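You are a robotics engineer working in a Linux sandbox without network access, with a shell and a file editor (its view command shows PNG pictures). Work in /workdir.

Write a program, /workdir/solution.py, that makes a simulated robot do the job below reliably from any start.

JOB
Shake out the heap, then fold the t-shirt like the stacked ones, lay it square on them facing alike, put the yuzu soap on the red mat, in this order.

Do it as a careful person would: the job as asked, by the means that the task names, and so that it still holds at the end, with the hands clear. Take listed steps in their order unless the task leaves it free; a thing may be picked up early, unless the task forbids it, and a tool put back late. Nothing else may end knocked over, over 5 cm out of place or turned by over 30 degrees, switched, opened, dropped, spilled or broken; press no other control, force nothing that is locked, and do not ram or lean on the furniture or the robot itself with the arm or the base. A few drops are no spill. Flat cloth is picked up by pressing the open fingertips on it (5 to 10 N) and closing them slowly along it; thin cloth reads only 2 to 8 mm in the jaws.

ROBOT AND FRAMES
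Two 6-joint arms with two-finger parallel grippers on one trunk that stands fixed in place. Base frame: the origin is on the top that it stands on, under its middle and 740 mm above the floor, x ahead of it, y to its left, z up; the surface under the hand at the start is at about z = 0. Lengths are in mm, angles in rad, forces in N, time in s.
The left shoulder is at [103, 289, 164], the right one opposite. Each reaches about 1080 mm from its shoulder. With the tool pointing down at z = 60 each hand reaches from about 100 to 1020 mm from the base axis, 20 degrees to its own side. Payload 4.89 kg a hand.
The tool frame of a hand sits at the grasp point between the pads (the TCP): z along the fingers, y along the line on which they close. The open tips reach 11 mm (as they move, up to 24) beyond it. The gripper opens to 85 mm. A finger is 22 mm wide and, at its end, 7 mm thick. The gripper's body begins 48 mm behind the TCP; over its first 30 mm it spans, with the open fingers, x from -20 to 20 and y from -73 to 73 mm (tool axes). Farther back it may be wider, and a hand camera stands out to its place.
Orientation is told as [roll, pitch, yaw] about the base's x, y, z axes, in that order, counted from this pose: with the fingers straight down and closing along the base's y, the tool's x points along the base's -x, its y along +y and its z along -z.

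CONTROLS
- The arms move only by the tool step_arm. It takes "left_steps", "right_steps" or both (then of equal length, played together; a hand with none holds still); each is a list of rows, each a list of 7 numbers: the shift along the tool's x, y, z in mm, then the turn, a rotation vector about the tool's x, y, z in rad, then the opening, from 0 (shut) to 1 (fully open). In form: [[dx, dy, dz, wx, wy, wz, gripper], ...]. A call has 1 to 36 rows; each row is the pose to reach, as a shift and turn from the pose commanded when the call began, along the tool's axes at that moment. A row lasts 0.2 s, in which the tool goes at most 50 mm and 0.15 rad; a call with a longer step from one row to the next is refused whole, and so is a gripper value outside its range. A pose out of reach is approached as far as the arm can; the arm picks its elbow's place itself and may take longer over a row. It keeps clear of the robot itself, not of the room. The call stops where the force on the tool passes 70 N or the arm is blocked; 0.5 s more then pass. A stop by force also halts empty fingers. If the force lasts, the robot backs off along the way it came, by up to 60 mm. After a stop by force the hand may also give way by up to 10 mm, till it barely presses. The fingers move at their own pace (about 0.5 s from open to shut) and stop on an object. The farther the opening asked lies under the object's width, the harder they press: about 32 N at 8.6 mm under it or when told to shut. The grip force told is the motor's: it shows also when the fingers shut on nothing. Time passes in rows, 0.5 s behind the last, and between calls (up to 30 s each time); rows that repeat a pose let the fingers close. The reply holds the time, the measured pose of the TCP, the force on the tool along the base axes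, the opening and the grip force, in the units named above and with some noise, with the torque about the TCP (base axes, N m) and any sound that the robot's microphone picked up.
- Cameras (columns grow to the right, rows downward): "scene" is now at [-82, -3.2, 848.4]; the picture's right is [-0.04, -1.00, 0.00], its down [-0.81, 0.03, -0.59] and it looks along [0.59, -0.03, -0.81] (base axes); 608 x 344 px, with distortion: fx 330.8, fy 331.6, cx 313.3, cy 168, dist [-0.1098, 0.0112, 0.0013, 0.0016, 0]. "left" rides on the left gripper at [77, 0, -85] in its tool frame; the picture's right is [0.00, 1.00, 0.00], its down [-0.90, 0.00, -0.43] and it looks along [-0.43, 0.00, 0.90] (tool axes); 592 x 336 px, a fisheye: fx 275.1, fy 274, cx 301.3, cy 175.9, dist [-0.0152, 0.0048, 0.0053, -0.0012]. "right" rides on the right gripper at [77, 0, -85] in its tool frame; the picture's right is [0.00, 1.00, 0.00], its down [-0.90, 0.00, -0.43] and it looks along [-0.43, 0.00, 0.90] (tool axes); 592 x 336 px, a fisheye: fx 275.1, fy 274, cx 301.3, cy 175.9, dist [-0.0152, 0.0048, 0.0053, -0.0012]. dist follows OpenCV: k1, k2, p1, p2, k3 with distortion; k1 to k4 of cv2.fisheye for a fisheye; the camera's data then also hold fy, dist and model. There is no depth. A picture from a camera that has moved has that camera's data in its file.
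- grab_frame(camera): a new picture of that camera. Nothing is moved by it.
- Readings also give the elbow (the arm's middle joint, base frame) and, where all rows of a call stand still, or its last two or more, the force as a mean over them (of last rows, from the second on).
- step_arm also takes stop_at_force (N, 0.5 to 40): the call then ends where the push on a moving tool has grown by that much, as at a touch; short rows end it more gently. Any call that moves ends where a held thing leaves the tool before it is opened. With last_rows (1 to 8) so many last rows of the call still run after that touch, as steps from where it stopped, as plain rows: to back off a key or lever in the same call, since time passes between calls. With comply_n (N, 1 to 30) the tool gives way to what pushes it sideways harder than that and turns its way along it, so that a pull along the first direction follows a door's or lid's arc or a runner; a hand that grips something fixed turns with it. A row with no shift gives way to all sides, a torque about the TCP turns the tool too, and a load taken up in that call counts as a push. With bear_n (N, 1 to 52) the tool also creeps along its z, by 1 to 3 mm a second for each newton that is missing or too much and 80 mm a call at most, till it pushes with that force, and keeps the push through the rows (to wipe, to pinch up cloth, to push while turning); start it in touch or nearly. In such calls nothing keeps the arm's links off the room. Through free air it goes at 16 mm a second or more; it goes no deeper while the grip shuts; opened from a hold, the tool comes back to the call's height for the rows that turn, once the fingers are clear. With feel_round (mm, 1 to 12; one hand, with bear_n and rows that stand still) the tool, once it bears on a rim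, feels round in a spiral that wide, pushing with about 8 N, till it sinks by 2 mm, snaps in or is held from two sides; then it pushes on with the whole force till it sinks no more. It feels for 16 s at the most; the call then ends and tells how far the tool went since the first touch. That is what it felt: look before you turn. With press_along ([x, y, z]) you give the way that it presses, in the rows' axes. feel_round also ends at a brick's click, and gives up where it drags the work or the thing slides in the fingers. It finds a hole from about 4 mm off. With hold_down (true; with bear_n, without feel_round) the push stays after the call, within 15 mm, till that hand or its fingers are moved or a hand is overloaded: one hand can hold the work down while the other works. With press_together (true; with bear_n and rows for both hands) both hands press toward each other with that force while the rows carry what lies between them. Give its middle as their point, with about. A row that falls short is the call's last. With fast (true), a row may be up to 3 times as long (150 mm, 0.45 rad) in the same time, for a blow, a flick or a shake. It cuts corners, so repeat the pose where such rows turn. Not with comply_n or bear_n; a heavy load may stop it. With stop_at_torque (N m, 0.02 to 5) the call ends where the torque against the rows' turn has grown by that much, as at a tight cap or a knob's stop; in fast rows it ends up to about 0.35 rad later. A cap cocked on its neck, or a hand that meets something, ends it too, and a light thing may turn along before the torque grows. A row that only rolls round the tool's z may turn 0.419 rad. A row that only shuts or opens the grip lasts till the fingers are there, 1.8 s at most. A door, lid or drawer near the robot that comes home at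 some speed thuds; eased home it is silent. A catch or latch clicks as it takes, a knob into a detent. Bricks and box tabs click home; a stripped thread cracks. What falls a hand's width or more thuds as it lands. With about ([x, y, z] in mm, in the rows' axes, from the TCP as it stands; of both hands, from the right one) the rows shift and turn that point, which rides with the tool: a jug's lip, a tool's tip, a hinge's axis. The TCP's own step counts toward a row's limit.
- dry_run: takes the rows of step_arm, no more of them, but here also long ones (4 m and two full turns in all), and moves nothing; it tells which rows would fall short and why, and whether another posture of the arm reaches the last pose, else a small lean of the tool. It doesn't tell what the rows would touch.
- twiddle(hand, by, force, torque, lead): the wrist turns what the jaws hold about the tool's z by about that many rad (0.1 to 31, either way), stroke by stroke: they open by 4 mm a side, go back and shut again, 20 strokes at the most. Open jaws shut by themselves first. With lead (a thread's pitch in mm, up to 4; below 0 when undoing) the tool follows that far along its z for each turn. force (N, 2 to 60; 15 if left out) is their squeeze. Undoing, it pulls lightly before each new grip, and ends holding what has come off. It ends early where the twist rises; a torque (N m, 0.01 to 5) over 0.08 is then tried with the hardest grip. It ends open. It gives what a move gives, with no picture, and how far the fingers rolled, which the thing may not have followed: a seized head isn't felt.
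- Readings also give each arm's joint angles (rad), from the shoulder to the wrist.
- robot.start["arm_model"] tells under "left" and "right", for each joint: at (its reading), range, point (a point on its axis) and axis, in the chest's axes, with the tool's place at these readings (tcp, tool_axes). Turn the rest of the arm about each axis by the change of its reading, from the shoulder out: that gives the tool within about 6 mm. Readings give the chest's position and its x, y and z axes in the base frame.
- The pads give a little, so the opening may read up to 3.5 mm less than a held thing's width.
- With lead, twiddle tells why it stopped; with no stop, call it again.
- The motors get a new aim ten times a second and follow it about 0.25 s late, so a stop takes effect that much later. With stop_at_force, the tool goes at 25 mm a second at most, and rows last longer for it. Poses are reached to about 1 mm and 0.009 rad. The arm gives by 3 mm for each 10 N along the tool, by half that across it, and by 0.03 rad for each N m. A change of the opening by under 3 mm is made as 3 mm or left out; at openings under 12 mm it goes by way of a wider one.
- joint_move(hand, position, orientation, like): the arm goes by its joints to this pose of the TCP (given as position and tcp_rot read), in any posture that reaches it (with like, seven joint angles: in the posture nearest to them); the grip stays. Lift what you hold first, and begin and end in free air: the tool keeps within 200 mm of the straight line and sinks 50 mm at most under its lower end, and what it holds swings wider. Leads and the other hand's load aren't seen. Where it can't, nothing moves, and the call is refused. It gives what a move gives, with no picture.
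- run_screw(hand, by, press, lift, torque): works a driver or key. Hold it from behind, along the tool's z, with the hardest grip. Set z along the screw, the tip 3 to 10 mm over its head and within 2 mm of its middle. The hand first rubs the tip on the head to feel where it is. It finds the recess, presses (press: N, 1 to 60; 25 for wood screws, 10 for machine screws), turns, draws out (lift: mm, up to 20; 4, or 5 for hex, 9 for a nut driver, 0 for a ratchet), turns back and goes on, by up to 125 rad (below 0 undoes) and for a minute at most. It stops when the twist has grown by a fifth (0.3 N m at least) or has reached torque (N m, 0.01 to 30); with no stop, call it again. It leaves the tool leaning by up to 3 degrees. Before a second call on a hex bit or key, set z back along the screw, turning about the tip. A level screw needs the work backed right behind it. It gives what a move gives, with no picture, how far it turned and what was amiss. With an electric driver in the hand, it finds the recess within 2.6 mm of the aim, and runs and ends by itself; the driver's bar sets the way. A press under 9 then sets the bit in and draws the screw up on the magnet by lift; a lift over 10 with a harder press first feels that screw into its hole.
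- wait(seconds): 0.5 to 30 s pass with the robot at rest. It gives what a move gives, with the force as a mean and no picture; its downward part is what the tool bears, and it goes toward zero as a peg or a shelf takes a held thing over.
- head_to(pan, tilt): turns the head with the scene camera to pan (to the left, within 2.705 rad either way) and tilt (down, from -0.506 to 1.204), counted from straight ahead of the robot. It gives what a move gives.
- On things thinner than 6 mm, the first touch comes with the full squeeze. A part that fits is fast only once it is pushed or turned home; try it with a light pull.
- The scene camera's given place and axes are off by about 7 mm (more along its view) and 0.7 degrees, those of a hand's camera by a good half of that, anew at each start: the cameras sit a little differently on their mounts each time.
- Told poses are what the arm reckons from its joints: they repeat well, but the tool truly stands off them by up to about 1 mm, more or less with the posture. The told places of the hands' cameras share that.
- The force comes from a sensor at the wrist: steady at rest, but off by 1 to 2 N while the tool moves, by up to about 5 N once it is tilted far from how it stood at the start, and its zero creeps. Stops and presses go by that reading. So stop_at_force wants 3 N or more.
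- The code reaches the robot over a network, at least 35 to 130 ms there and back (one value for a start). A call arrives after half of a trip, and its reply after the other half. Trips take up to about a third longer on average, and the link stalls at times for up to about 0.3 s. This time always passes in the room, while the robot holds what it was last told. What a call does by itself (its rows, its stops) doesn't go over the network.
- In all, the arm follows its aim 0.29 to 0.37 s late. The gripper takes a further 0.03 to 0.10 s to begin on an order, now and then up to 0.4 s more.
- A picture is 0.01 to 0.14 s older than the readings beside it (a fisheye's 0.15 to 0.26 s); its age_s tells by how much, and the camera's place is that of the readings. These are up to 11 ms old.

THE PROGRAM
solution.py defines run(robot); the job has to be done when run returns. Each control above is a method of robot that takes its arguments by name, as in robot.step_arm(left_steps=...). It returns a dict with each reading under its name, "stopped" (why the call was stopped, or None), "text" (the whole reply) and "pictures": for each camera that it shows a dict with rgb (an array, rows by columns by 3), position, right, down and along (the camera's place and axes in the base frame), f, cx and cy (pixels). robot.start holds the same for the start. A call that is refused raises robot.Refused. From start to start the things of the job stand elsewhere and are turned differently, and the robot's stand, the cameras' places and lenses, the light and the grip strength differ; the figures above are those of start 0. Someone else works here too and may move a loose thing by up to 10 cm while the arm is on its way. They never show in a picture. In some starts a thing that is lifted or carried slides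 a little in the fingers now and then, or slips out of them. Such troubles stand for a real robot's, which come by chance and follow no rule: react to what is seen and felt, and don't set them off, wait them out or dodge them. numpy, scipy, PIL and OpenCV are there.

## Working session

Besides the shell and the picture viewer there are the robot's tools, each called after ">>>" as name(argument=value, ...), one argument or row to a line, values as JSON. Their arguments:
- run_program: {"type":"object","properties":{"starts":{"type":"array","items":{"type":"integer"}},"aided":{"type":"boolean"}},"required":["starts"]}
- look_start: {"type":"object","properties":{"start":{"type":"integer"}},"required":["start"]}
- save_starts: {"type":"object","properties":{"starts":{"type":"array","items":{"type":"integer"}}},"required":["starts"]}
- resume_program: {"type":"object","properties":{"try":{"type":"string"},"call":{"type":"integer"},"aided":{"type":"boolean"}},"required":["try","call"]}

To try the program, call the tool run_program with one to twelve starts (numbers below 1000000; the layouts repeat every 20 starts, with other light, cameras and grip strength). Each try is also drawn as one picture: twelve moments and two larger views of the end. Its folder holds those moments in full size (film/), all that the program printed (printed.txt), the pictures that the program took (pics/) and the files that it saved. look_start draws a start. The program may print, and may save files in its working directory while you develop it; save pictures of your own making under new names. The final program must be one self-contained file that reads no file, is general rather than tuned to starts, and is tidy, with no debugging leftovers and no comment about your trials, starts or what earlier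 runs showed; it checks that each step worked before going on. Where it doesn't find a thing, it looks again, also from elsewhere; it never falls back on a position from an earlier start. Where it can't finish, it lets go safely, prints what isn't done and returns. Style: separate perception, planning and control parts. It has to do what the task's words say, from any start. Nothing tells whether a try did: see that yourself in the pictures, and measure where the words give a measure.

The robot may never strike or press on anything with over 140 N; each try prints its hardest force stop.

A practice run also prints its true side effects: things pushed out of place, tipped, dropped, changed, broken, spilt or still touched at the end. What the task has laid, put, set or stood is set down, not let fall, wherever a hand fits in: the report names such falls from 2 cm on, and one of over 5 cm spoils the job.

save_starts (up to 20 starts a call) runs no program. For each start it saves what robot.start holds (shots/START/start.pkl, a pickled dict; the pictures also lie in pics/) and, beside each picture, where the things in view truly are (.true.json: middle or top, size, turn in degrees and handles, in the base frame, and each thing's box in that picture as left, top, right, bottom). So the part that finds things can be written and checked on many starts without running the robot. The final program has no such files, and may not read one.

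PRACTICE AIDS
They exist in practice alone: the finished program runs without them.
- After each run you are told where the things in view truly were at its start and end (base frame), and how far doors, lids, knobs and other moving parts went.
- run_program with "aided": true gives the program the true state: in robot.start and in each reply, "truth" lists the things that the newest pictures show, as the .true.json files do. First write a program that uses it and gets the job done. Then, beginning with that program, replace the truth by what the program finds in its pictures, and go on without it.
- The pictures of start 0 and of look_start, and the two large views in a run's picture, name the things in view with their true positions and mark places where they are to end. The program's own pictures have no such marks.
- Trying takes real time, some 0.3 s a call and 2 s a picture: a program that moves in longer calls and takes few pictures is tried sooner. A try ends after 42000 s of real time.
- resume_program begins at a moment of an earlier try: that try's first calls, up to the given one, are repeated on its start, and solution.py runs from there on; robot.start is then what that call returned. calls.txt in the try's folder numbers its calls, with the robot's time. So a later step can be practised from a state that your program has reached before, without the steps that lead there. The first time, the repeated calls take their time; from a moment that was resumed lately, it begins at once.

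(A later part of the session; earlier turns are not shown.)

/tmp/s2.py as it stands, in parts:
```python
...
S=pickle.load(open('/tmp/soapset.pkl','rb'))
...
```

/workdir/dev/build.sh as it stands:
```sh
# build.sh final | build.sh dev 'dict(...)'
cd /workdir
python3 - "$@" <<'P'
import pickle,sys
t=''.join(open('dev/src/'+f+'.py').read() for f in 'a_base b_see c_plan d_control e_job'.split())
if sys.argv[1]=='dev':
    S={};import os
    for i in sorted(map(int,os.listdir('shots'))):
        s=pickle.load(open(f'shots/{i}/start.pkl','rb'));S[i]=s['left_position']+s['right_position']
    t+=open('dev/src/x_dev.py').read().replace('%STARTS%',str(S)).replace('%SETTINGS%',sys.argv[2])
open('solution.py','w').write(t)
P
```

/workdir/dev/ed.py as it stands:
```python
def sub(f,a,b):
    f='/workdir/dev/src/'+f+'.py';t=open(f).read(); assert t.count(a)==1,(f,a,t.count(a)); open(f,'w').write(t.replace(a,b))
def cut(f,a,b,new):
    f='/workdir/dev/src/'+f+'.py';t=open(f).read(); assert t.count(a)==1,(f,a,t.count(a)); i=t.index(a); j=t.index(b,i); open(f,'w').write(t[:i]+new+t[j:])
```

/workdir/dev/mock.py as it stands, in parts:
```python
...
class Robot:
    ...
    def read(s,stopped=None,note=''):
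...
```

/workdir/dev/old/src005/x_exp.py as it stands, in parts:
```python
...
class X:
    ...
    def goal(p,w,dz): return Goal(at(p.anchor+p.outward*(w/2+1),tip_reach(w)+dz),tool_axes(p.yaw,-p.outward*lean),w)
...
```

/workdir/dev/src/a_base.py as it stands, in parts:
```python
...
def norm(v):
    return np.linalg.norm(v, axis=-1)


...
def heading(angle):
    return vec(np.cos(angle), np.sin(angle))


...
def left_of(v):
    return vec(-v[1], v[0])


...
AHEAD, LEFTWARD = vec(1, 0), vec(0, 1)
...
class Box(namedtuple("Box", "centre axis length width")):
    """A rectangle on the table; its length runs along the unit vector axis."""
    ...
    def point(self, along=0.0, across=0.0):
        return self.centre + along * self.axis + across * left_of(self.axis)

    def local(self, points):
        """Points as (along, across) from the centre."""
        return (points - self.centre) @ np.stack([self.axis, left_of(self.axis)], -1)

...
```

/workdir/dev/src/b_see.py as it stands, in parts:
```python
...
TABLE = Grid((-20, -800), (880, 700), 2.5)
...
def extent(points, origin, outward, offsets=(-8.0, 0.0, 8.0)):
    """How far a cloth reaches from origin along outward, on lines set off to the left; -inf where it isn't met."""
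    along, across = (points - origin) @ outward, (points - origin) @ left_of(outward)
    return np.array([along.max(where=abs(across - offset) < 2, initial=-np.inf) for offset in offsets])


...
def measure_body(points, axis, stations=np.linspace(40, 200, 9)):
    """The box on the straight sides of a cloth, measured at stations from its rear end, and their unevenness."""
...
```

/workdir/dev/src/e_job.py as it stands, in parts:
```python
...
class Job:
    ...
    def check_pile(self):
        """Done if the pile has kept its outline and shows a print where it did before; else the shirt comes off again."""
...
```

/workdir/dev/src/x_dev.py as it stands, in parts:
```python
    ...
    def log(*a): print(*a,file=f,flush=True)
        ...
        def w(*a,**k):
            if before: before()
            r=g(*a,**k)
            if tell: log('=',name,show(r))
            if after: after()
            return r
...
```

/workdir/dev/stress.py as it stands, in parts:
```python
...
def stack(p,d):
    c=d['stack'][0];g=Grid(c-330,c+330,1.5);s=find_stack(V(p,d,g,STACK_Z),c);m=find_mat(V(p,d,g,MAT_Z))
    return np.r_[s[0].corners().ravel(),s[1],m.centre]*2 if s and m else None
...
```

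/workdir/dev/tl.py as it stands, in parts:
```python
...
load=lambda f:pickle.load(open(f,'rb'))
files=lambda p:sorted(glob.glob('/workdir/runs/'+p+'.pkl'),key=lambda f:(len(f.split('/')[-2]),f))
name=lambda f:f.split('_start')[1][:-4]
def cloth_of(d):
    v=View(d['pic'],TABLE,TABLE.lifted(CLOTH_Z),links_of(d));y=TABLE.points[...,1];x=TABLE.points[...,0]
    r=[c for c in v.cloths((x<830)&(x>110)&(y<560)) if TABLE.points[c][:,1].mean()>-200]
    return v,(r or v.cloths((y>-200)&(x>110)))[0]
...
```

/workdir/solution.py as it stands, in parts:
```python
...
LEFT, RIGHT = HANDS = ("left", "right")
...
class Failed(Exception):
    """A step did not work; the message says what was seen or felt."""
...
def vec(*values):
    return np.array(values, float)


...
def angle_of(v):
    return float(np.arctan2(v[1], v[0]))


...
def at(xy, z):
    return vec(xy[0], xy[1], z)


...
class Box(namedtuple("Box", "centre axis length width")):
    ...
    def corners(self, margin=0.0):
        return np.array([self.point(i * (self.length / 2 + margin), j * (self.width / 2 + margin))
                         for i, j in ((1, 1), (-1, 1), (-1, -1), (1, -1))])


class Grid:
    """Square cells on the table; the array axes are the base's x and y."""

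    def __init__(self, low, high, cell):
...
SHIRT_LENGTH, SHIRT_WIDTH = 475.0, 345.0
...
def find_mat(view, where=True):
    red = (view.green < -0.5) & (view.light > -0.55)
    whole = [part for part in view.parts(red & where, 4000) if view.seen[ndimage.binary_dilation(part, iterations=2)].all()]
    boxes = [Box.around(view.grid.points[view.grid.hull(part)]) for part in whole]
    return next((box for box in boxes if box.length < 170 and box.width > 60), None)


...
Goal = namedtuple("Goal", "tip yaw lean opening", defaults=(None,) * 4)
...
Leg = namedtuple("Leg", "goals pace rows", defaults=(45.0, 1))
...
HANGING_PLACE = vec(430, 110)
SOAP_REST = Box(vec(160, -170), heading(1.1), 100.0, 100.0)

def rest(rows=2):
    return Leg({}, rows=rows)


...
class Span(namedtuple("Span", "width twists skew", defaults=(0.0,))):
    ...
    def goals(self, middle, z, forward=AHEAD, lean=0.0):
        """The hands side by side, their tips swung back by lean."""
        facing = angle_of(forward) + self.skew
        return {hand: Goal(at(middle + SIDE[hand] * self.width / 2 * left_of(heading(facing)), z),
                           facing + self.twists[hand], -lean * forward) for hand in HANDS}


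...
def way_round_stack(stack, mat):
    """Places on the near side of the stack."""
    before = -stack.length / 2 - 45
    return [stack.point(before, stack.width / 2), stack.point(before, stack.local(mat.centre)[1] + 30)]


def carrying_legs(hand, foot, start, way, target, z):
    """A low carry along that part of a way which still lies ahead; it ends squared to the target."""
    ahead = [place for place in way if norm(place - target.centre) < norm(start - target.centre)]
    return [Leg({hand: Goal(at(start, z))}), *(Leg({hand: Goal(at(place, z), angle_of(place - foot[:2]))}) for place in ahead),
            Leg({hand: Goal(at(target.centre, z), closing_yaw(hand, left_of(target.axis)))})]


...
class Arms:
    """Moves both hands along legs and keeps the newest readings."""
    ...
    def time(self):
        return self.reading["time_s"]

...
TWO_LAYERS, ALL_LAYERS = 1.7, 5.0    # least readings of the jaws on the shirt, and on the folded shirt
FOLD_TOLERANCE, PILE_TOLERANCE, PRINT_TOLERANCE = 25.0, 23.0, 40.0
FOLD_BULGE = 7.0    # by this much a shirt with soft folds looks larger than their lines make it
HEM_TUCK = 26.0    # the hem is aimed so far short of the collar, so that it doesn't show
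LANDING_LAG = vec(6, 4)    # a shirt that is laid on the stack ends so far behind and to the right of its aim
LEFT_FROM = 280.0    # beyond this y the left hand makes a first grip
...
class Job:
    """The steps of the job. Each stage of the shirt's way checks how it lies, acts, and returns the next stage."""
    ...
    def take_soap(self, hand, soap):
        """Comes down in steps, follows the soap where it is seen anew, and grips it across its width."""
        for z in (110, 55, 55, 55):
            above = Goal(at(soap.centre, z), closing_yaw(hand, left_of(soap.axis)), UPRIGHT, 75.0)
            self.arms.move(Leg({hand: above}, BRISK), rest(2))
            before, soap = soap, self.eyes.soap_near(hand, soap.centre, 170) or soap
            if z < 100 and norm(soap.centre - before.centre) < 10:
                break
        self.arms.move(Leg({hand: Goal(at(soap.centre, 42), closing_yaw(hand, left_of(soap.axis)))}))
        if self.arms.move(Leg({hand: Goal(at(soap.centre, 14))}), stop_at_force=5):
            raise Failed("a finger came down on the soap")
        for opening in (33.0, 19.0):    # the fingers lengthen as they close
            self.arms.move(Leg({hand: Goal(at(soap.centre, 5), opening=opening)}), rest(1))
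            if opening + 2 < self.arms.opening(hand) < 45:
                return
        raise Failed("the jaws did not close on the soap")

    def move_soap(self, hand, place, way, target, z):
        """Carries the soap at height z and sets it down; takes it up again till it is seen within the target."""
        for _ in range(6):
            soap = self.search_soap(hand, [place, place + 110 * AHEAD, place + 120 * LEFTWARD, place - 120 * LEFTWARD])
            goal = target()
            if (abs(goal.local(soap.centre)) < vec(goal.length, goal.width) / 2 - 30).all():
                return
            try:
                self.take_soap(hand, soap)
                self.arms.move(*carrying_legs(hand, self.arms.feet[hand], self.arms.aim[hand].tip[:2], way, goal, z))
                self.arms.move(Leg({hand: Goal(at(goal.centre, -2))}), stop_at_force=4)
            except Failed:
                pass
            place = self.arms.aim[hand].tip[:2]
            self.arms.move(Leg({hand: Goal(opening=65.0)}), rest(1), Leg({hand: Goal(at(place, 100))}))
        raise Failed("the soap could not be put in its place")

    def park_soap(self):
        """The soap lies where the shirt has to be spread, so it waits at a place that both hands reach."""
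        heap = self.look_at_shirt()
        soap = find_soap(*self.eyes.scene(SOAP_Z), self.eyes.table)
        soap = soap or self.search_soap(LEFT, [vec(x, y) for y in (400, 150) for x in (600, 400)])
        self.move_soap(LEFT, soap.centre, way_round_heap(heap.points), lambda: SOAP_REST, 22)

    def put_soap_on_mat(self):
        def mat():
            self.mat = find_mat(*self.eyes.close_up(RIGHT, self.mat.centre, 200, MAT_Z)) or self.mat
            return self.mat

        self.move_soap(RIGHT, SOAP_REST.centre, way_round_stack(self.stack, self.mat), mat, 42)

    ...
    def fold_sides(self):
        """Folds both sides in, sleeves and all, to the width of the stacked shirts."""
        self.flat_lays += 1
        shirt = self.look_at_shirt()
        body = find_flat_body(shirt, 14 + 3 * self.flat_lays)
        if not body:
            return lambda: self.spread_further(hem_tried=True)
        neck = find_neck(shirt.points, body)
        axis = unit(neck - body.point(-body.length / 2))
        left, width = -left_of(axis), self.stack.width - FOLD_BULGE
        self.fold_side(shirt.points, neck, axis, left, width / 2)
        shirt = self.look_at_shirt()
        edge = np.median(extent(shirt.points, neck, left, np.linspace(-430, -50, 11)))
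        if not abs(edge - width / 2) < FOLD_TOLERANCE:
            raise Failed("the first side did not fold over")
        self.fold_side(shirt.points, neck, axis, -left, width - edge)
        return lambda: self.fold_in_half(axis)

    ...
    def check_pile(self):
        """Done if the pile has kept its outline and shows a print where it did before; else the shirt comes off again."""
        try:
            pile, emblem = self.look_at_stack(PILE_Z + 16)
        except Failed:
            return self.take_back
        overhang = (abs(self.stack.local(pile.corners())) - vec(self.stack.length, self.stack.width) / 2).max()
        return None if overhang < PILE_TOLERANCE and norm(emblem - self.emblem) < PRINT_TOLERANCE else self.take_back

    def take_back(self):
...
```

```bash
cd /workdir/dev; python3 - <<'E'
from tl import *
for i,f in enumerate(files('021_start*/*check_pile.look_at_stack_right')+files('017_start*/*check_pile.look_at_stack_right')):
    T=load(f)['truth']
    if i==0:
        for k,v in T.items(): print(k,v)
    t=T['blue t-shirt'];print(name(f)[:8],{k:t[k] for k in t if k in('size','yaw','top_z','lies_open')})
E
```

```text
blue t-shirt {'name': 'blue t-shirt', 'centre': [418.0, -337.0, 60.0], 'corners': [[520.0, -231.0, 53.0], [296.0, -251.0, 62.0], [346.0, -457.0, 70.0], [542.0, -425.0, 68.0]], 'top_z': 84.0, 'own_corners': [[520.0, -285.0, 54.0], [517.0, -380.0, 50.0], [454.0, -313.0, 53.0], [439.0, -358.0, 56.0]], 'lies_open': 0.28, 'neck': [540.0, -312.0, 48.0]}
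yuzu soap {'name': 'yuzu soap', 'centre': [161.0, -170.0, 12.0], 'size': [58.0, 38.0, 24.0], 'yaw': -117.0, 'tilt': 0, 'foot_top_z': [0.0, 24.0]}
red mat {'name': 'red mat', 'top': [458.0, -517.0, 6.0], 'size': [90.0, 120.0], 'yaw': -85.0}
folded blue t-shirt3 {'name': 'folded blue t-shirt', 'centre': [434.0, -338.0, 36.0], 'size': [215.0, 244.0, 21.0], 'yaw': -83.0, 'tilt': 0, 'foot_top_z': [26.0, 46.0]}
folded blue t-shirt1 {'name': 'folded blue t-shirt', 'centre': [448.0, -338.0, 15.0], 'size': [215.0, 244.0, 21.0], 'yaw': -86.0, 'tilt': 0, 'foot_top_z': [3.0, 27.0]}
black guest tray {'name': 'black guest tray', 'centre': [446.0, -394.0, 10.0], 'size': [360.0, 310.0, 20.0], 'yaw': -85.0, 'tilt': 0, 'foot_top_z': [0.0, 20.0]}
81/d067_ {'top_z': 84.0, 'lies_open': 0.28}
84/d128_ {'top_z': 80.0, 'lies_open': 0.29}
85/d082_ {'top_z': 81.0, 'lies_open': 0.28}
89/d072_ {'top_z': 81.0, 'lies_open': 0.29}
90/d082_ {'top_z': 83.0, 'lies_open': 0.28}
93/d104_ {'top_z': 81.0, 'lies_open': 0.29}
94/d067_ {'top_z': 88.0, 'lies_open': 0.29}
95/d063_ {'top_z': 81.0, 'lies_open': 0.29}
96/d083_ {'top_z': 80.0, 'lies_open': 0.29}
97/d081_ {'top_z': 80.0, 'lies_open': 0.3}
98/d072_ {'top_z': 81.0, 'lies_open': 0.29}
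99/d082_ {'top_z': 86.0, 'lies_open': 0.3}
99/d145_ {'top_z': 88.0, 'lies_open': 0.3}
40/d082_ {'top_z': 91.0, 'lies_open': 0.26}
42/d082_ {'top_z': 90.0, 'lies_open': 0.27}
44/d082_ {'top_z': 85.0, 'lies_open': 0.28}
45/d078_ {'top_z': 82.0, 'lies_open': 0.27}
50/d087_ {'top_z': 89.0, 'lies_open': 0.27}
53/d078_ {'top_z': 89.0, 'lies_open': 0.26}
54/d075_ {'top_z': 88.0, 'lies_open': 0.27}
57/d072_ {'top_z': 84.0, 'lies_open': 0.28}
59/d082_ {'top_z': 79.0, 'lies_open': 0.27}
```

```bash
cd /workdir/dev; cat > scale.py <<'E'
from tl import *
import re
for run in sys.argv[1:]:
  for D in sorted(glob.glob(f'/workdir/runs/{run}_start*')):
    fs=sorted(glob.glob(D+'/d*.pkl'));out=''
    for i,f in enumerate(fs):
        if f.endswith('fold_sides.look_at_shirt_scene.pkl'):
            d=load(f);v,c=cloth_of(d);b,u=measure_body(TABLE.points[c],-AHEAD);t=d['truth']['blue t-shirt'];o=np.array(t['own_corners'])[:,:2]
            if b and b.width>300: out=f"body {b.width:.0f}x{b.length:.0f} true hem {norm(o[0]-o[1]):.0f} len {norm(np.array(t['neck'][:2])-o[:2].mean(0)):.0f} ratio {b.width/norm(o[0]-o[1]):.3f} {b.length/norm(np.array(t['neck'][:2])-o[:2].mean(0)):.3f}"
        if f.endswith('fold_in_half.look_at_shirt_scene.pkl'):
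            d=load(f);v,c=cloth_of(d);P=TABLE.points[c];b,u=measure_body(P,-AHEAD,np.linspace(40,400,13));t=d['truth']['blue t-shirt'];o=np.array(t['own_corners'])[:,:2]
            st=np.linspace(30,430,6);r=b.point(-b.length/2);w=extent(P,r,left_of(b.axis),-st)+extent(P,r,-left_of(b.axis),st)
            out+=f" strip {w.round()} hemgap {norm(o[0]-o[1]):.0f}"
        if f.endswith('check_pile.look_at_stack_right.pkl'):
            d=load(f);T=d['truth'];t=T['blue t-shirt'];s=T['folded blue t-shirt3'];B=Box(np.array(s['centre'][:2]),heading(np.radians(s['yaw']+90)),244,215);C=B.local(np.array(t['corners'])[:,:2])
            print(name(f)[:2],out,'pile rear',np.ptp(C[C[:,0]<0,1]).round(),'front',np.ptp(C[C[:,0]>0,1]).round())
E
python3 scale.py 021 017
```

```text
81 body 341x475 true hem 334 len 471 ratio 1.021 1.009 strip [205. 213. 211. 208. 210. 216.] hemgap 96 pile rear 211.0 front 195.0
84 body 345x466 true hem 338 len 470 ratio 1.021 0.992 strip [210. 218. 213. 210. 203. 203.] hemgap 109 pile rear 211.0 front 209.0
85 body 353x473 true hem 350 len 466 ratio 1.006 1.015 strip [218. 220. 215. 208. 203. 200.] hemgap 105 pile rear 211.0 front 202.0
89 body 350x473 true hem 332 len 469 ratio 1.054 1.009 strip [208. 215. 215. 218. 215. 220.] hemgap 104 pile rear 215.0 front 206.0
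90 body 336x459 true hem 331 len 469 ratio 1.013 0.978 strip [213. 220. 223. 220. 220. 213.] hemgap 109 pile rear 221.0 front 216.0
93 body 345x481 true hem 339 len 474 ratio 1.018 1.016 strip [215. 220. 215. 210. 205. 195.] hemgap 102 pile rear 224.0 front 212.0
94 body 345x472 true hem 339 len 472 ratio 1.017 1.002 strip [215. 218. 218. 213. 213. 203.] hemgap 115 pile rear 232.0 front 200.0
95 body 345x472 true hem 344 len 473 ratio 1.003 0.999 strip [208. 210. 213. 210. 213. 213.] hemgap 86 pile rear 218.0 front 212.0
96 body 350x467 true hem 345 len 458 ratio 1.015 1.019 strip [223. 223. 215. 213. 208. 203.] hemgap 134 pile rear 214.0 front 217.0
97 body 348x479 true hem 336 len 472 ratio 1.034 1.016 strip [220. 220. 218. 210. 210. 198.] hemgap 108 pile rear 223.0 front 216.0
98 body 340x474 true hem 338 len 471 ratio 1.006 1.007 strip [207. 215. 210. 210. 212. 205.] hemgap 91 pile rear 216.0 front 209.0
99 body 333x465 true hem 334 len 466 ratio 0.995 0.997 strip [210. 220. 220. 220. 218. 213.] hemgap 115 pile rear 233.0 front 210.0
99 body 333x460 true hem 332 len 468 ratio 1.003 0.984 strip [208. 215. 218. 215. 220. 213.] hemgap 102 pile rear 240.0 front 221.0
40 body 348x477 true hem 332 len 468 ratio 1.047 1.019 strip [200. 205. 210. 207. 207. 202.] hemgap 77 pile rear 198.0 front 187.0
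42 body 345x475 true hem 337 len 465 ratio 1.024 1.022 strip [203. 205. 208. 205. 195. 193.] hemgap 84 pile rear 206.0 front 188.0
44 body 345x469 true hem 334 len 466 ratio 1.033 1.007 strip [203. 210. 208. 203. 203. 195.] hemgap 94 pile rear 216.0 front 199.0
45 body 350x472 true hem 340 len 472 ratio 1.030 1.000 strip [200. 205. 208. 205. 203. 200.] hemgap 78 pile rear 205.0 front 188.0
50 body 340x462 true hem 335 len 469 ratio 1.015 0.987 strip [210. 210. 213. 205. 205. 200.] hemgap 99 pile rear 207.0 front 204.0
53 body 348x475 true hem 340 len 471 ratio 1.022 1.009 strip [205. 210. 208. 200. 198. 198.] hemgap 96 pile rear 204.0 front 188.0
54 body 345x485 true hem 328 len 468 ratio 1.052 1.038 strip [200. 203. 205. 203. 203. 205.] hemgap 65 pile rear 210.0 front 184.0
57 body 343x476 true hem 330 len 471 ratio 1.038 1.010 strip [198. 200. 198. 193. 200. 203.] hemgap 84 pile rear 202.0 front 202.0
59 body 355x477 true hem 346 len 464 ratio 1.026 1.028 strip [198. 203. 203. 200. 198. 195.] hemgap 87 pile rear 204.0 front 176.0
```

```bash
cd /workdir/dev; python3 - <<'E'
import glob,re,collections,numpy as np
D=collections.defaultdict(list)
for f in glob.glob('/workdir/runs/0[12][0137]_start*/log.txt'):
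    pic='';n=0
    for l in open(f):
        if l.startswith('PIC'): pic=l.split()[1][5:]
        if l.startswith('= find_mat'):
            m=re.search(r'\] ([\d.]+) ([\d.]+)\)',l)
            if 'move_soap' in pic: n+=1
            D[pic+str(min(n,2))].append((round(float(m[2])),round(float(m[1]))) if m else (0,0))
for k,v in D.items(): print(k,sorted(v))
E
```

```text
survey_scene0 [(86, 118), (87, 123), (88, 123), (89, 123), (89, 130), (90, 120), (90, 120), (90, 123), (90, 125), (91, 119), (91, 122), (91, 125), (91, 126), (91, 128), (92, 122), (92, 123), (92, 123), (92, 123), (92, 123), (92, 123), (92, 123), (92, 123), (92, 124), (92, 125), (92, 125), (92, 125), (92, 127), (92, 127), (92, 128), (93, 124), (93, 125), (93, 125), (93, 126), (93, 126), (93, 126), (93, 127), (94, 124), (94, 124), (94, 124), (94, 125), (94, 125), (94, 125), (94, 125), (94, 125), (94, 125), (94, 126), (94, 126), (94, 126), (94, 127), (94, 128), (95, 125), (95, 126), (95, 126), (95, 126), (95, 126), (95, 126), (95, 127), (95, 127), (96, 127), (98, 128)]
survey.look_at_stack_right0 [(90, 123), (92, 122), (92, 122), (92, 122), (92, 123), (92, 123), (92, 123), (92, 123), (92, 124), (93, 120), (93, 122), (93, 122), (93, 122), (93, 123), (93, 123), (93, 123), (93, 123), (93, 123), (93, 123), (93, 123), (93, 123), (93, 123), (93, 123), (93, 123), (93, 123), (93, 123), (93, 123), (93, 124), (93, 124), (93, 124), (93, 124), (93, 124), (93, 124), (93, 124), (93, 124), (93, 124), (93, 124), (93, 124), (93, 124), (93, 124), (93, 124), (93, 124), (94, 123), (94, 123), (94, 123), (94, 123), (94, 124), (94, 124), (94, 124), (94, 124), (94, 124), (94, 124), (94, 124), (94, 124), (94, 124), (94, 124), (94, 124), (94, 124), (94, 124), (95, 124)]
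put_on_stack.look_at_stack_right0 [(91, 123), (91, 124), (92, 123), (92, 123), (92, 123), (93, 122), (93, 122), (93, 123), (93, 123), (93, 123), (93, 123), (93, 123), (93, 123), (93, 123), (93, 123), (93, 123), (93, 123), (93, 123), (93, 123), (93, 123), (93, 123), (93, 123), (93, 123), (93, 123), (93, 123), (93, 124), (93, 124), (93, 124), (93, 124), (93, 124), (93, 124), (93, 124), (93, 124), (93, 125), (93, 125), (94, 123), (94, 123), (94, 123), (94, 123), (94, 124), (94, 124), (94, 124), (94, 124), (94, 124), (94, 124), (94, 124), (94, 124), (94, 124), (94, 124), (94, 124), (94, 124), (94, 125), (95, 124), (95, 124)]
check_pile.look_at_stack_right0 [(84, 124), (89, 122), (89, 123), (90, 123), (90, 123), (90, 123), (90, 123), (91, 123), (91, 123), (91, 123), (92, 120), (92, 123), (92, 123), (92, 123), (92, 123), (92, 123), (92, 123), (92, 123), (92, 123), (92, 123), (92, 123), (92, 123), (92, 123), (92, 123), (92, 123), (92, 124), (92, 124), (92, 124), (92, 125), (93, 120), (93, 122), (93, 122), (93, 123), (93, 123), (93, 123), (93, 123), (93, 123), (93, 123), (93, 123), (93, 123), (93, 123), (93, 123), (93, 123), (93, 123), (93, 124), (93, 124), (93, 124), (93, 124), (93, 124), (93, 124), (93, 124), (93, 124), (93, 124), (93, 124), (94, 123), (94, 123), (94, 124), (94, 124), (94, 124), (94, 124), (94, 124), (94, 124), (94, 124), (94, 125)]
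look_at_stack_right0 [(92, 123), (93, 123), (93, 123), (93, 124), (93, 124), (94, 123), (94, 124), (94, 124)]
put_soap_on_mat.move_soap.mat_right1 [(0, 0), (0, 0), (0, 0), (0, 0), (0, 0), (0, 0), (0, 0), (0, 0), (0, 0), (0, 0), (0, 0), (0, 0), (0, 0), (0, 0), (0, 0), (0, 0), (0, 0), (0, 0), (0, 0), (0, 0), (0, 0), (0, 0), (0, 0), (0, 0), (0, 0), (0, 0), (0, 0), (0, 0), (0, 0), (0, 0), (0, 0), (0, 0), (0, 0), (0, 0), (0, 0), (0, 0), (0, 0), (62, 125), (62, 126)]
put_soap_on_mat.move_soap.mat_right2 [(0, 0), (0, 0), (80, 121), (89, 122), (90, 120), (90, 122), (91, 121), (91, 121), (91, 122), (91, 122), (91, 122), (91, 122), (91, 122), (91, 122), (91, 122), (91, 122), (91, 122), (91, 122), (91, 122), (91, 122), (91, 122), (91, 123), (92, 121), (92, 121), (92, 121), (92, 121), (92, 121), (92, 122), (92, 122), (92, 122), (92, 122), (92, 122), (92, 122), (92, 122), (92, 122), (92, 122), (92, 122), (92, 122), (92, 122), (92, 122), (93, 121), (93, 122), (93, 122), (93, 122)]
```

```bash
cd /workdir/dev; python3 - <<'E'
from ed import *
sub('b_see','box.length < 170 and box.width > 60','box.length < 170 and box.width > 75')
sub('e_job','''        if self.arms.move(Leg({hand: Goal(at(soap.centre, 14))}), stop_at_force=5):
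            raise Failed("a finger came down on the soap")
        for opening in (33.0, 19.0):    # the fingers lengthen as they close
            self.arms.move(Leg({hand: Goal(at(soap.centre, 5), opening=opening)}), rest(1))
            if opening + 2 < self.arms.opening(hand) < 45:
                return
        raise Failed("the jaws did not close on the soap")
''','''        touched = self.arms.move(Leg({hand: Goal(at(soap.centre, 14))}), stop_at_force=5)
        grip = self.arms.aim[hand].tip + vec(0, 0, 4 if touched else -9)    # the fingers lengthen as they close
        for width in SOAP_WIDTHS:
            self.arms.move(Leg({hand: Goal(grip, opening=width - 5)}), rest(1))
            if abs(self.arms.opening(hand) - width) < 3:
                return
        raise Failed("the jaws did not close on the soap alone")
''')
sub('e_job','''            if (abs(goal.local(soap.centre)) < vec(goal.length, goal.width) / 2 - 30).all():
''','''            if goal.overhang(soap) < 3:
''')
sub('e_job','''self.arms.feet[hand], self.arms.aim[hand].tip[:2], way, goal, z))''','''self.arms.feet[hand], self.arms.aim[hand].tip + vec(0, 0, lift), way, goal))''')
sub('e_job','''    def move_soap(self, hand, place, way, target, z):
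        """Carries the soap at height z and sets it down; takes it up again till it is seen within the target."""''','''    def move_soap(self, hand, place, way, target, lift):
        """Lifts the soap by so much, carries it and sets it down; takes it up again till it is seen within the target."""''')
sub('e_job','lambda: SOAP_REST, 22)','lambda: SOAP_REST, 17)')
sub('e_job','mat, 42)','mat, 37)')
sub('e_job','''        overhang = (abs(self.stack.local(pile.corners())) - vec(self.stack.length, self.stack.width) / 2).max()
        return None if overhang < PILE_TOLERANCE and norm(emblem - self.emblem) < PRINT_TOLERANCE else self.take_back
''','''        square = self.stack.overhang(pile) < PILE_TOLERANCE and norm(emblem - self.emblem) < PRINT_TOLERANCE
        return None if square else self.take_back
''')
sub('a_base','''                         for i, j in ((1, 1), (-1, 1), (-1, -1), (1, -1))])
''','''                         for i, j in ((1, 1), (-1, 1), (-1, -1), (1, -1))])

    def overhang(self, other):
        """How far another box stands out over this one's edges."""
        return (abs(self.local(other.corners())) - vec(self.length, self.width) / 2).max()
''')
sub('c_plan','heading(1.1), 100.0, 100.0)','heading(1.1), 120.0, 100.0)')
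cut('c_plan','def carrying_legs','            Leg({hand: Goal(at(target.centre, z)','''def carrying_legs(hand, foot, start, way, target):
    """A level carry along that part of a way which still lies ahead; it ends squared to the target."""
    ahead, z = [place for place in way if norm(place - target.centre) < norm(start[:2] - target.centre)], start[2]
    return [Leg({hand: Goal(start)}), *(Leg({hand: Goal(at(place, z), angle_of(place - foot[:2]))}) for place in ahead),
''')
sub('e_job','FOLD_BULGE = 7.0','FOLD_BULGE = 10.0')
sub('e_job','HEM_TUCK = 26.0','HEM_TUCK = 22.0')
sub('e_job','vec(6, 4)','vec(9, 3)')
sub('e_job','''        left, width = -left_of(axis), self.stack.width - FOLD_BULGE
''','''        left, width = -left_of(axis), (self.stack.width - FOLD_BULGE) * body.width / SHIRT_WIDTH
''')
sub('e_job','''FOLD_TOLERANCE, PILE''','''SOAP_WIDTHS = (38.0, 24.0)    # as it lies flat, and on its side
FOLD_TOLERANCE, PILE''')
E
cat > droptest.py <<'E'

def _drops():
    rng=np.random.default_rng(int(time.time()*1000)%100000); S={'drop':0}
    mv=Arms.move; cl=carrying_legs
    def carrying(hand,foot,start,way,target):
        legs=cl(hand,foot,start,way,target)
        if not S['drop']: return legs
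        S['drop']=0; u=S['u']*(len(legs)-1); i=int(u); a,b=legs[i].goals[hand],legs[i+1].goals[hand]; ay=a.yaw if a.yaw is not None else b.yaw
        S['fail']=1; print('drop',round(u,2),end='; ')
        return legs[:i+1]+[Leg({hand:Goal(a.tip+(u-i)*(b.tip-a.tip),ay+(u-i)*(b.yaw-ay),None,50.)})]
    def move(self,*legs,**k):
        r=mv(self,*legs,**k)
        if S.pop('fail',0): raise Failed('dropped on purpose')
        return r
    globals()['carrying_legs']=carrying; Arms.move=move
    def fold(self):
        us=rng.permutation([rng.uniform(.25,.5),rng.uniform(.5,.72),rng.uniform(.68,.9)])
        for u in us:
            S['drop']=1;S['u']=u;t=self.arms.time()
            self.put_soap_on_mat(); print('ok in',round(self.arms.time()-t))
            self.move_soap(RIGHT,self.mat.centre,way_round_stack(self.stack,self.mat)[::-1],lambda:SOAP_REST,37)
    Job.fold_and_stack=fold
_drops()
E
sh build.sh dev 'dict()'; cat droptest.py >> ../solution.py; python3 -c "import ast;ast.parse(open('/workdir/solution.py').read())"
```

```text
(no output)
```

>>> run_program(
  starts=[0,1,2,3,4,5,9,13,14,16,17,19],
  aided=true,
)

```text
start 0: the program ran to its end; ended at 34 s after 28 calls; force stops 0; side effects: none; picture: runs/022_start0/film.png
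truly, at the start (base frame, mm): blue t-shirt middle [463.0, 106.0, 37.0], its own corners (two of the hem, then the upper outer ends) [[469.0, 179.0, 3.0], [484.0, 94.0, 20.0], [361.0, 94.0, 1.0], [541.0, 158.0, 1.0]], the middle of its top edge [412.0, 15.0, 3.0], 16% lying open; yuzu soap middle [684.0, 380.0, 12.0], turned -116.0 degrees; red mat top [531.0, -524.0, 6.0], turned -71.0 degrees
truly, at the end (base frame, mm): blue t-shirt middle [463.0, 106.0, 37.0], its own corners (two of the hem, then the upper outer ends) [[469.0, 179.0, 3.0], [484.0, 94.0, 20.0], [361.0, 94.0, 1.0], [541.0, 158.0, 1.0]], the middle of its top edge [412.0, 15.0, 3.0], 16% lying open; yuzu soap middle [160.0, -171.0, 12.0], turned -117.0 degrees; red mat top [531.0, -524.0, 6.0], turned -71.0 degrees; folded blue t-shirt middle [465.0, -356.0, 36.0], turned -70.0 degrees; folded blue t-shirt middle [478.0, -357.0, 15.0], turned -72.0 degrees
Not done: shake out, fold and stack the t-shirt; put the soap on the mat. Reason: a hand did not get where it was sent.

start 1: the program ran to its end; ended at 33 s after 28 calls; force stops 0; side effects: none; picture: runs/022_start1/film.png
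truly, at the start (base frame, mm): blue t-shirt middle [423.0, 113.0, 35.0], its own corners (two of the hem, then the upper outer ends) [[361.0, 92.0, 1.0], [415.0, 136.0, 1.0], [527.0, 96.0, 2.0], [444.0, 73.0, 1.0]], the middle of its top edge [437.0, 91.0, 77.0], 17% lying open; yuzu soap middle [659.0, 415.0, 12.0], turned -69.0 degrees; red mat top [458.0, -517.0, 6.0], turned -85.0 degrees; folded blue t-shirt middle [434.0, -338.0, 36.0], turned -83.0 degrees; folded blue t-shirt middle [448.0, -338.0, 15.0], turned -86.0 degrees; black guest tray middle [446.0, -394.0, 10.0], turned -85.0 degrees
truly, at the end (base frame, mm): blue t-shirt middle [423.0, 112.0, 34.0], its own corners (two of the hem, then the upper outer ends) [[361.0, 92.0, 1.0], [415.0, 136.0, 1.0], [528.0, 96.0, 2.0], [444.0, 73.0, 1.0]], the middle of its top edge [436.0, 84.0, 72.0], 17% lying open; yuzu soap middle [162.0, -170.0, 12.0], turned -117.0 degrees; red mat top [458.0, -517.0, 6.0], turned -85.0 degrees; folded blue t-shirt middle [434.0, -338.0, 36.0], turned -83.0 degrees; folded blue t-shirt middle [448.0, -338.0, 15.0], turned -86.0 degrees; black guest tray middle [446.0, -394.0, 10.0], turned -85.0 degrees
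Not done: shake out, fold and stack the t-shirt; put the soap on the mat. Reason: a hand did not get where it was sent.

start 2: the program ran to its end; ended at 36 s after 30 calls; force stops 0; side effects: none; picture: runs/022_start2/film.png
truly, at the start (base frame, mm): blue t-shirt middle [440.0, 164.0, 37.0], its own corners (two of the hem, then the upper outer ends) [[442.0, 237.0, 3.0], [462.0, 152.0, 20.0], [340.0, 145.0, 1.0], [516.0, 220.0, 1.0]], the middle of its top edge [395.0, 70.0, 3.0], 16% lying open; yuzu soap middle [656.0, 444.0, 12.0], turned -86.0 degrees; red mat top [416.0, -522.0, 6.0], turned -108.0 degrees; folded blue t-shirt middle [465.0, -348.0, 36.0], turned -107.0 degrees; folded blue t-shirt middle [472.0, -358.0, 15.0], turned -109.0 degrees
truly, at the end (base frame, mm): blue t-shirt middle [440.0, 164.0, 37.0], its own corners (two of the hem, then the upper outer ends) [[442.0, 237.0, 3.0], [462.0, 152.0, 20.0], [340.0, 145.0, 1.0], [516.0, 220.0, 1.0]], the middle of its top edge [395.0, 70.0, 3.0], 16% lying open; yuzu soap middle [160.0, -170.0, 12.0], turned -117.0 degrees; red mat top [416.0, -522.0, 6.0], turned -108.0 degrees; folded blue t-shirt middle [465.0, -348.0, 36.0], turned -107.0 degrees; folded blue t-shirt middle [472.0, -358.0, 15.0], turned -109.0 degrees
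Not done: shake out, fold and stack the t-shirt; put the soap on the mat. Reason: a hand did not get where it was sent.

start 3: the program ran to its end; ended at 40 s after 32 calls; force stops 0; side effects: none; picture: runs/022_start3/film.png
truly, at the start (base frame, mm): blue t-shirt middle [429.0, 141.0, 35.0], its own corners (two of the hem, then the upper outer ends) [[370.0, 113.0, 1.0], [419.0, 162.0, 1.0], [535.0, 134.0, 2.0], [455.0, 102.0, 1.0]], the middle of its top edge [445.0, 120.0, 77.0], 17% lying open; yuzu soap middle [532.0, 392.0, 12.0], turned -115.0 degrees; red mat top [516.0, -540.0, 6.0], turned -86.0 degrees; folded blue t-shirt middle [496.0, -361.0, 36.0], turned -85.0 degrees; folded blue t-shirt middle [508.0, -366.0, 15.0], turned -87.0 degrees; black guest tray middle [507.0, -417.0, 10.0], turned -86.0 degrees
truly, at the end (base frame, mm): blue t-shirt middle [429.0, 139.0, 34.0], its own corners (two of the hem, then the upper outer ends) [[370.0, 113.0, 1.0], [419.0, 162.0, 1.0], [535.0, 134.0, 2.0], [455.0, 102.0, 1.0]], the middle of its top edge [446.0, 116.0, 74.0], 17% lying open; yuzu soap middle [161.0, -170.0, 12.0], turned -117.0 degrees; red mat top [516.0, -540.0, 6.0], turned -86.0 degrees; folded blue t-shirt middle [496.0, -361.0, 36.0], turned -85.0 degrees
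Not done: shake out, fold and stack the t-shirt; put the soap on the mat. Reason: a hand did not get where it was sent.

start 4: the program ran to its end; ended at 32 s after 28 calls; force stops 0; side effects: none; picture: runs/022_start4/film.png
truly, at the start (base frame, mm): blue t-shirt middle [479.0, 107.0, 37.0], its own corners (two of the hem, then the upper outer ends) [[490.0, 180.0, 3.0], [499.0, 93.0, 20.0], [377.0, 102.0, 1.0], [561.0, 154.0, 1.0]], the middle of its top edge [423.0, 20.0, 3.0], 16% lying open; yuzu soap middle [659.0, 296.0, 12.0], turned -72.0 degrees; red mat top [426.0, -498.0, 6.0], turned -112.0 degrees; folded blue t-shirt middle [486.0, -328.0, 36.0], turned -110.0 degrees; folded blue t-shirt middle [492.0, -342.0, 15.0], turned -113.0 degrees
truly, at the end (base frame, mm): blue t-shirt middle [479.0, 107.0, 37.0], its own corners (two of the hem, then the upper outer ends) [[490.0, 180.0, 3.0], [499.0, 93.0, 20.0], [377.0, 102.0, 1.0], [561.0, 154.0, 1.0]], the middle of its top edge [423.0, 20.0, 3.0], 16% lying open; yuzu soap middle [161.0, -172.0, 12.0], turned -117.0 degrees; red mat top [426.0, -498.0, 6.0], turned -112.0 degrees; folded blue t-shirt middle [486.0, -328.0, 36.0], turned -110.0 degrees; folded blue t-shirt middle [492.0, -342.0, 15.0], turned -113.0 degrees
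Not done: shake out, fold and stack the t-shirt; put the soap on the mat. Reason: a hand did not get where it was sent.

start 5: the program ran to its end; ended at 34 s after 28 calls; force stops 0; side effects: none; picture: runs/022_start5/film.png
truly, at the start (base frame, mm): blue t-shirt middle [466.0, 144.0, 37.0], its own corners (two of the hem, then the upper outer ends) [[472.0, 217.0, 3.0], [487.0, 131.0, 20.0], [365.0, 131.0, 1.0], [544.0, 197.0, 1.0]], the middle of its top edge [416.0, 53.0, 3.0], 16% lying open; yuzu soap middle [606.0, 447.0, 12.0], turned -102.0 degrees; red mat top [507.0, -486.0, 6.0], turned -76.0 degrees; folded blue t-shirt middle [457.0, -312.0, 36.0], turned -75.0 degrees
truly, at the end (base frame, mm): blue t-shirt middle [466.0, 144.0, 37.0], its own corners (two of the hem, then the upper outer ends) [[472.0, 217.0, 3.0], [487.0, 131.0, 20.0], [365.0, 131.0, 1.0], [544.0, 197.0, 1.0]], the middle of its top edge [416.0, 53.0, 3.0], 16% lying open; yuzu soap middle [159.0, -171.0, 12.0], turned -117.0 degrees; red mat top [507.0, -486.0, 6.0], turned -76.0 degrees; folded blue t-shirt middle [457.0, -312.0, 36.0], turned -75.0 degrees; folded blue t-shirt middle [471.0, -311.0, 15.0], turned -78.0 degrees
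Not done: shake out, fold and stack the t-shirt; put the soap on the mat. Reason: a hand did not get where it was sent.

start 9: the program ran to its end; ended at 34 s after 28 calls; force stops 0; side effects: none; picture: runs/022_start9/film.png
truly, at the start (base frame, mm): blue t-shirt middle [439.0, 120.0, 37.0], its own corners (two of the hem, then the upper outer ends) [[432.0, 47.0, 3.0], [418.0, 133.0, 20.0], [540.0, 131.0, 1.0], [360.0, 69.0, 1.0]], the middle of its top edge [491.0, 211.0, 3.0], 17% lying open; yuzu soap middle [579.0, 464.0, 12.0], turned -81.0 degrees; red mat top [427.0, -553.0, 6.0], turned -105.0 degrees
truly, at the end (base frame, mm): blue t-shirt middle [439.0, 120.0, 37.0], its own corners (two of the hem, then the upper outer ends) [[432.0, 47.0, 3.0], [418.0, 133.0, 20.0], [540.0, 131.0, 1.0], [360.0, 69.0, 1.0]], the middle of its top edge [491.0, 211.0, 3.0], 17% lying open; yuzu soap middle [161.0, -171.0, 12.0], turned -117.0 degrees; red mat top [427.0, -553.0, 6.0], turned -105.0 degrees; folded blue t-shirt middle [466.0, -377.0, 36.0], turned -103.0 degrees; folded blue t-shirt middle [473.0, -393.0, 15.0], turned -106.0 degrees
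Not done: shake out, fold and stack the t-shirt; put the soap on the mat. Reason: a hand did not get where it was sent.

start 13: the program ran to its end; ended at 35 s after 28 calls; force stops 0; side effects: none; picture: runs/022_start13/film.png
truly, at the start (base frame, mm): blue t-shirt middle [414.0, 176.0, 37.0], its own corners (two of the hem, then the upper outer ends) [[415.0, 250.0, 3.0], [437.0, 166.0, 20.0], [315.0, 156.0, 1.0], [488.0, 235.0, 1.0]], the middle of its top edge [372.0, 81.0, 3.0], 16% lying open; yuzu soap middle [529.0, 387.0, 12.0], turned -66.0 degrees; red mat top [456.0, -441.0, 6.0], turned -93.0 degrees; folded blue t-shirt middle [459.0, -261.0, 36.0], turned -92.0 degrees; folded blue t-shirt middle [469.0, -274.0, 15.0], turned -95.0 degrees; black guest tray middle [463.0, -319.0, 10.0], turned -93.0 degrees
truly, at the end (base frame, mm): blue t-shirt middle [414.0, 176.0, 37.0], its own corners (two of the hem, then the upper outer ends) [[415.0, 250.0, 3.0], [437.0, 166.0, 20.0], [315.0, 156.0, 1.0], [488.0, 235.0, 1.0]], the middle of its top edge [372.0, 81.0, 3.0], 16% lying open; yuzu soap middle [160.0, -170.0, 12.0], turned -117.0 degrees; red mat top [456.0, -441.0, 6.0], turned -93.0 degrees; folded blue t-shirt middle [459.0, -261.0, 36.0], turned -92.0 degrees; folded blue t-shirt middle [469.0, -274.0, 15.0], turned -95.0 degrees; black guest tray middle [463.0, -319.0, 10.0], turned -93.0 degrees
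Not done: shake out, fold and stack the t-shirt; put the soap on the mat. Reason: a hand did not get where it was sent.

start 14: the program ran to its end; ended at 33 s after 28 calls; force stops 0; side effects: none; picture: runs/022_start14/film.png
truly, at the start (base frame, mm): blue t-shirt middle [446.0, 82.0, 35.0], its own corners (two of the hem, then the upper outer ends) [[508.0, 100.0, 1.0], [452.0, 59.0, 1.0], [343.0, 106.0, 2.0], [426.0, 124.0, 1.0]], the middle of its top edge [433.0, 105.0, 77.0], 17% lying open; yuzu soap middle [564.0, 404.0, 12.0], turned -82.0 degrees; red mat top [314.0, -619.0, 6.0], turned -115.0 degrees
truly, at the end (base frame, mm): blue t-shirt middle [446.0, 82.0, 35.0], its own corners (two of the hem, then the upper outer ends) [[508.0, 100.0, 1.0], [452.0, 59.0, 1.0], [343.0, 106.0, 2.0], [426.0, 124.0, 1.0]], the middle of its top edge [433.0, 105.0, 77.0], 17% lying open; yuzu soap middle [161.0, -172.0, 12.0], turned -117.0 degrees; red mat top [314.0, -619.0, 6.0], turned -115.0 degrees; folded blue t-shirt middle [385.0, -454.0, 36.0], turned -114.0 degrees; folded blue t-shirt middle [390.0, -465.0, 15.0], turned -117.0 degrees
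Not done: shake out, fold and stack the t-shirt; put the soap on the mat. Reason: a hand did not get where it was sent.

start 16: the program ran to its end; ended at 33 s after 28 calls; force stops 0; side effects: none; picture: runs/022_start16/film.png
truly, at the start (base frame, mm): blue t-shirt middle [451.0, 122.0, 37.0], its own corners (two of the hem, then the upper outer ends) [[457.0, 195.0, 3.0], [472.0, 110.0, 20.0], [350.0, 109.0, 1.0], [529.0, 175.0, 1.0]], the middle of its top edge [401.0, 31.0, 3.0], 16% lying open; yuzu soap middle [613.0, 391.0, 12.0], turned -84.0 degrees; red mat top [520.0, -523.0, 6.0], turned -70.0 degrees; folded blue t-shirt middle [452.0, -355.0, 36.0], turned -69.0 degrees
truly, at the end (base frame, mm): blue t-shirt middle [451.0, 122.0, 37.0], its own corners (two of the hem, then the upper outer ends) [[457.0, 195.0, 3.0], [472.0, 110.0, 20.0], [350.0, 109.0, 1.0], [529.0, 175.0, 1.0]], the middle of its top edge [401.0, 31.0, 3.0], 16% lying open; yuzu soap middle [161.0, -173.0, 12.0], turned -117.0 degrees; red mat top [520.0, -523.0, 6.0], turned -70.0 degrees; folded blue t-shirt middle [452.0, -355.0, 36.0], turned -69.0 degrees; folded blue t-shirt middle [465.0, -356.0, 15.0], turned -72.0 degrees
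Not done: shake out, fold and stack the t-shirt; put the soap on the mat. Reason: a hand did not get where it was sent.

start 17: the program ran to its end; ended at 50 s after 39 calls; force stops 0; side effects: none; picture: runs/022_start17/film.png
truly, at the start (base frame, mm): blue t-shirt middle [428.0, 148.0, 37.0], its own corners (two of the hem, then the upper outer ends) [[426.0, 74.0, 3.0], [406.0, 159.0, 20.0], [528.0, 166.0, 1.0], [353.0, 91.0, 1.0]], the middle of its top edge [473.0, 242.0, 3.0], 17% lying open; yuzu soap middle [688.0, 464.0, 12.0], turned -124.0 degrees; red mat top [525.0, -473.0, 6.0], turned -71.0 degrees; folded blue t-shirt middle [461.0, -305.0, 36.0], turned -70.0 degrees; folded blue t-shirt middle [474.0, -302.0, 15.0], turned -73.0 degrees
truly, at the end (base frame, mm): blue t-shirt middle [428.0, 148.0, 37.0], its own corners (two of the hem, then the upper outer ends) [[426.0, 74.0, 3.0], [406.0, 159.0, 20.0], [528.0, 166.0, 1.0], [353.0, 91.0, 1.0]], the middle of its top edge [473.0, 242.0, 3.0], 17% lying open; yuzu soap middle [159.0, -170.0, 12.0], turned -117.0 degrees; red mat top [525.0, -473.0, 6.0], turned -71.0 degrees; folded blue t-shirt middle [461.0, -305.0, 36.0], turned -70.0 degrees; folded blue t-shirt middle [474.0, -302.0, 15.0], turned -73.0 degrees
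Not done: shake out, fold and stack the t-shirt; put the soap on the mat. Reason: a hand did not get where it was sent.

start 19: the program ran to its end; ended at 33 s after 28 calls; force stops 0; side effects: none; picture: runs/022_start19/film.png
truly, at the start (base frame, mm): blue t-shirt middle [410.0, 113.0, 35.0], its own corners (two of the hem, then the upper outer ends) [[351.0, 88.0, 1.0], [400.0, 135.0, 1.0], [516.0, 103.0, 2.0], [435.0, 74.0, 1.0]], the middle of its top edge [426.0, 92.0, 77.0], 17% lying open; yuzu soap middle [620.0, 321.0, 12.0], turned -113.0 degrees; red mat top [536.0, -522.0, 6.0], turned -67.0 degrees; folded blue t-shirt middle [458.0, -359.0, 36.0], turned -66.0 degrees; folded blue t-shirt middle [471.0, -360.0, 15.0], turned -68.0 degrees; black guest tray middle [487.0, -409.0, 10.0], turned -67.0 degrees
truly, at the end (base frame, mm): blue t-shirt middle [410.0, 113.0, 35.0], its own corners (two of the hem, then the upper outer ends) [[351.0, 88.0, 1.0], [400.0, 135.0, 1.0], [516.0, 103.0, 2.0], [435.0, 74.0, 1.0]], the middle of its top edge [426.0, 92.0, 77.0], 17% lying open; yuzu soap middle [161.0, -172.0, 12.0], turned -117.0 degrees; red mat top [536.0, -522.0, 6.0], turned -67.0 degrees; folded blue t-shirt middle [458.0, -359.0, 36.0], turned -66.0 degrees; folded blue t-shirt middle [471.0, -360.0, 15.0], turned -68.0 degrees
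Not done: shake out, fold and stack the t-shirt; put the soap on the mat. Reason: a hand did not get where it was sent.
```

```bash
cd /workdir/dev; tail -6 ../runs/022_start0/log.txt | cut -c1-330 | head -2; sed -i 's/^        us=rng.perm/        self.arms.move(Leg(OUT_OF_VIEW,QUICK))\n        us=rng.perm/' droptest.py; sh build.sh dev 'dict()'; cat droptest.py >> ../solution.py
```

```text
  t=32.6 real=56 fold.put_soap_on_mat.move_soap.search_soap l:[ 160. -171.  254.] F[ 1.  0. -0.] w74.0 g0 r:[ 297. -148.  352.] F[ 0. -0.  0.] w57.2 g0  right hand out of reach, approached as far as the arm can: row 3 (row 3: the arm would meet the other arm; short by 50.0 mm and 0.0 rad)
FAILED fold.put_soap_on_mat.move_soap.search_soap a hand did not get where it was sent
```

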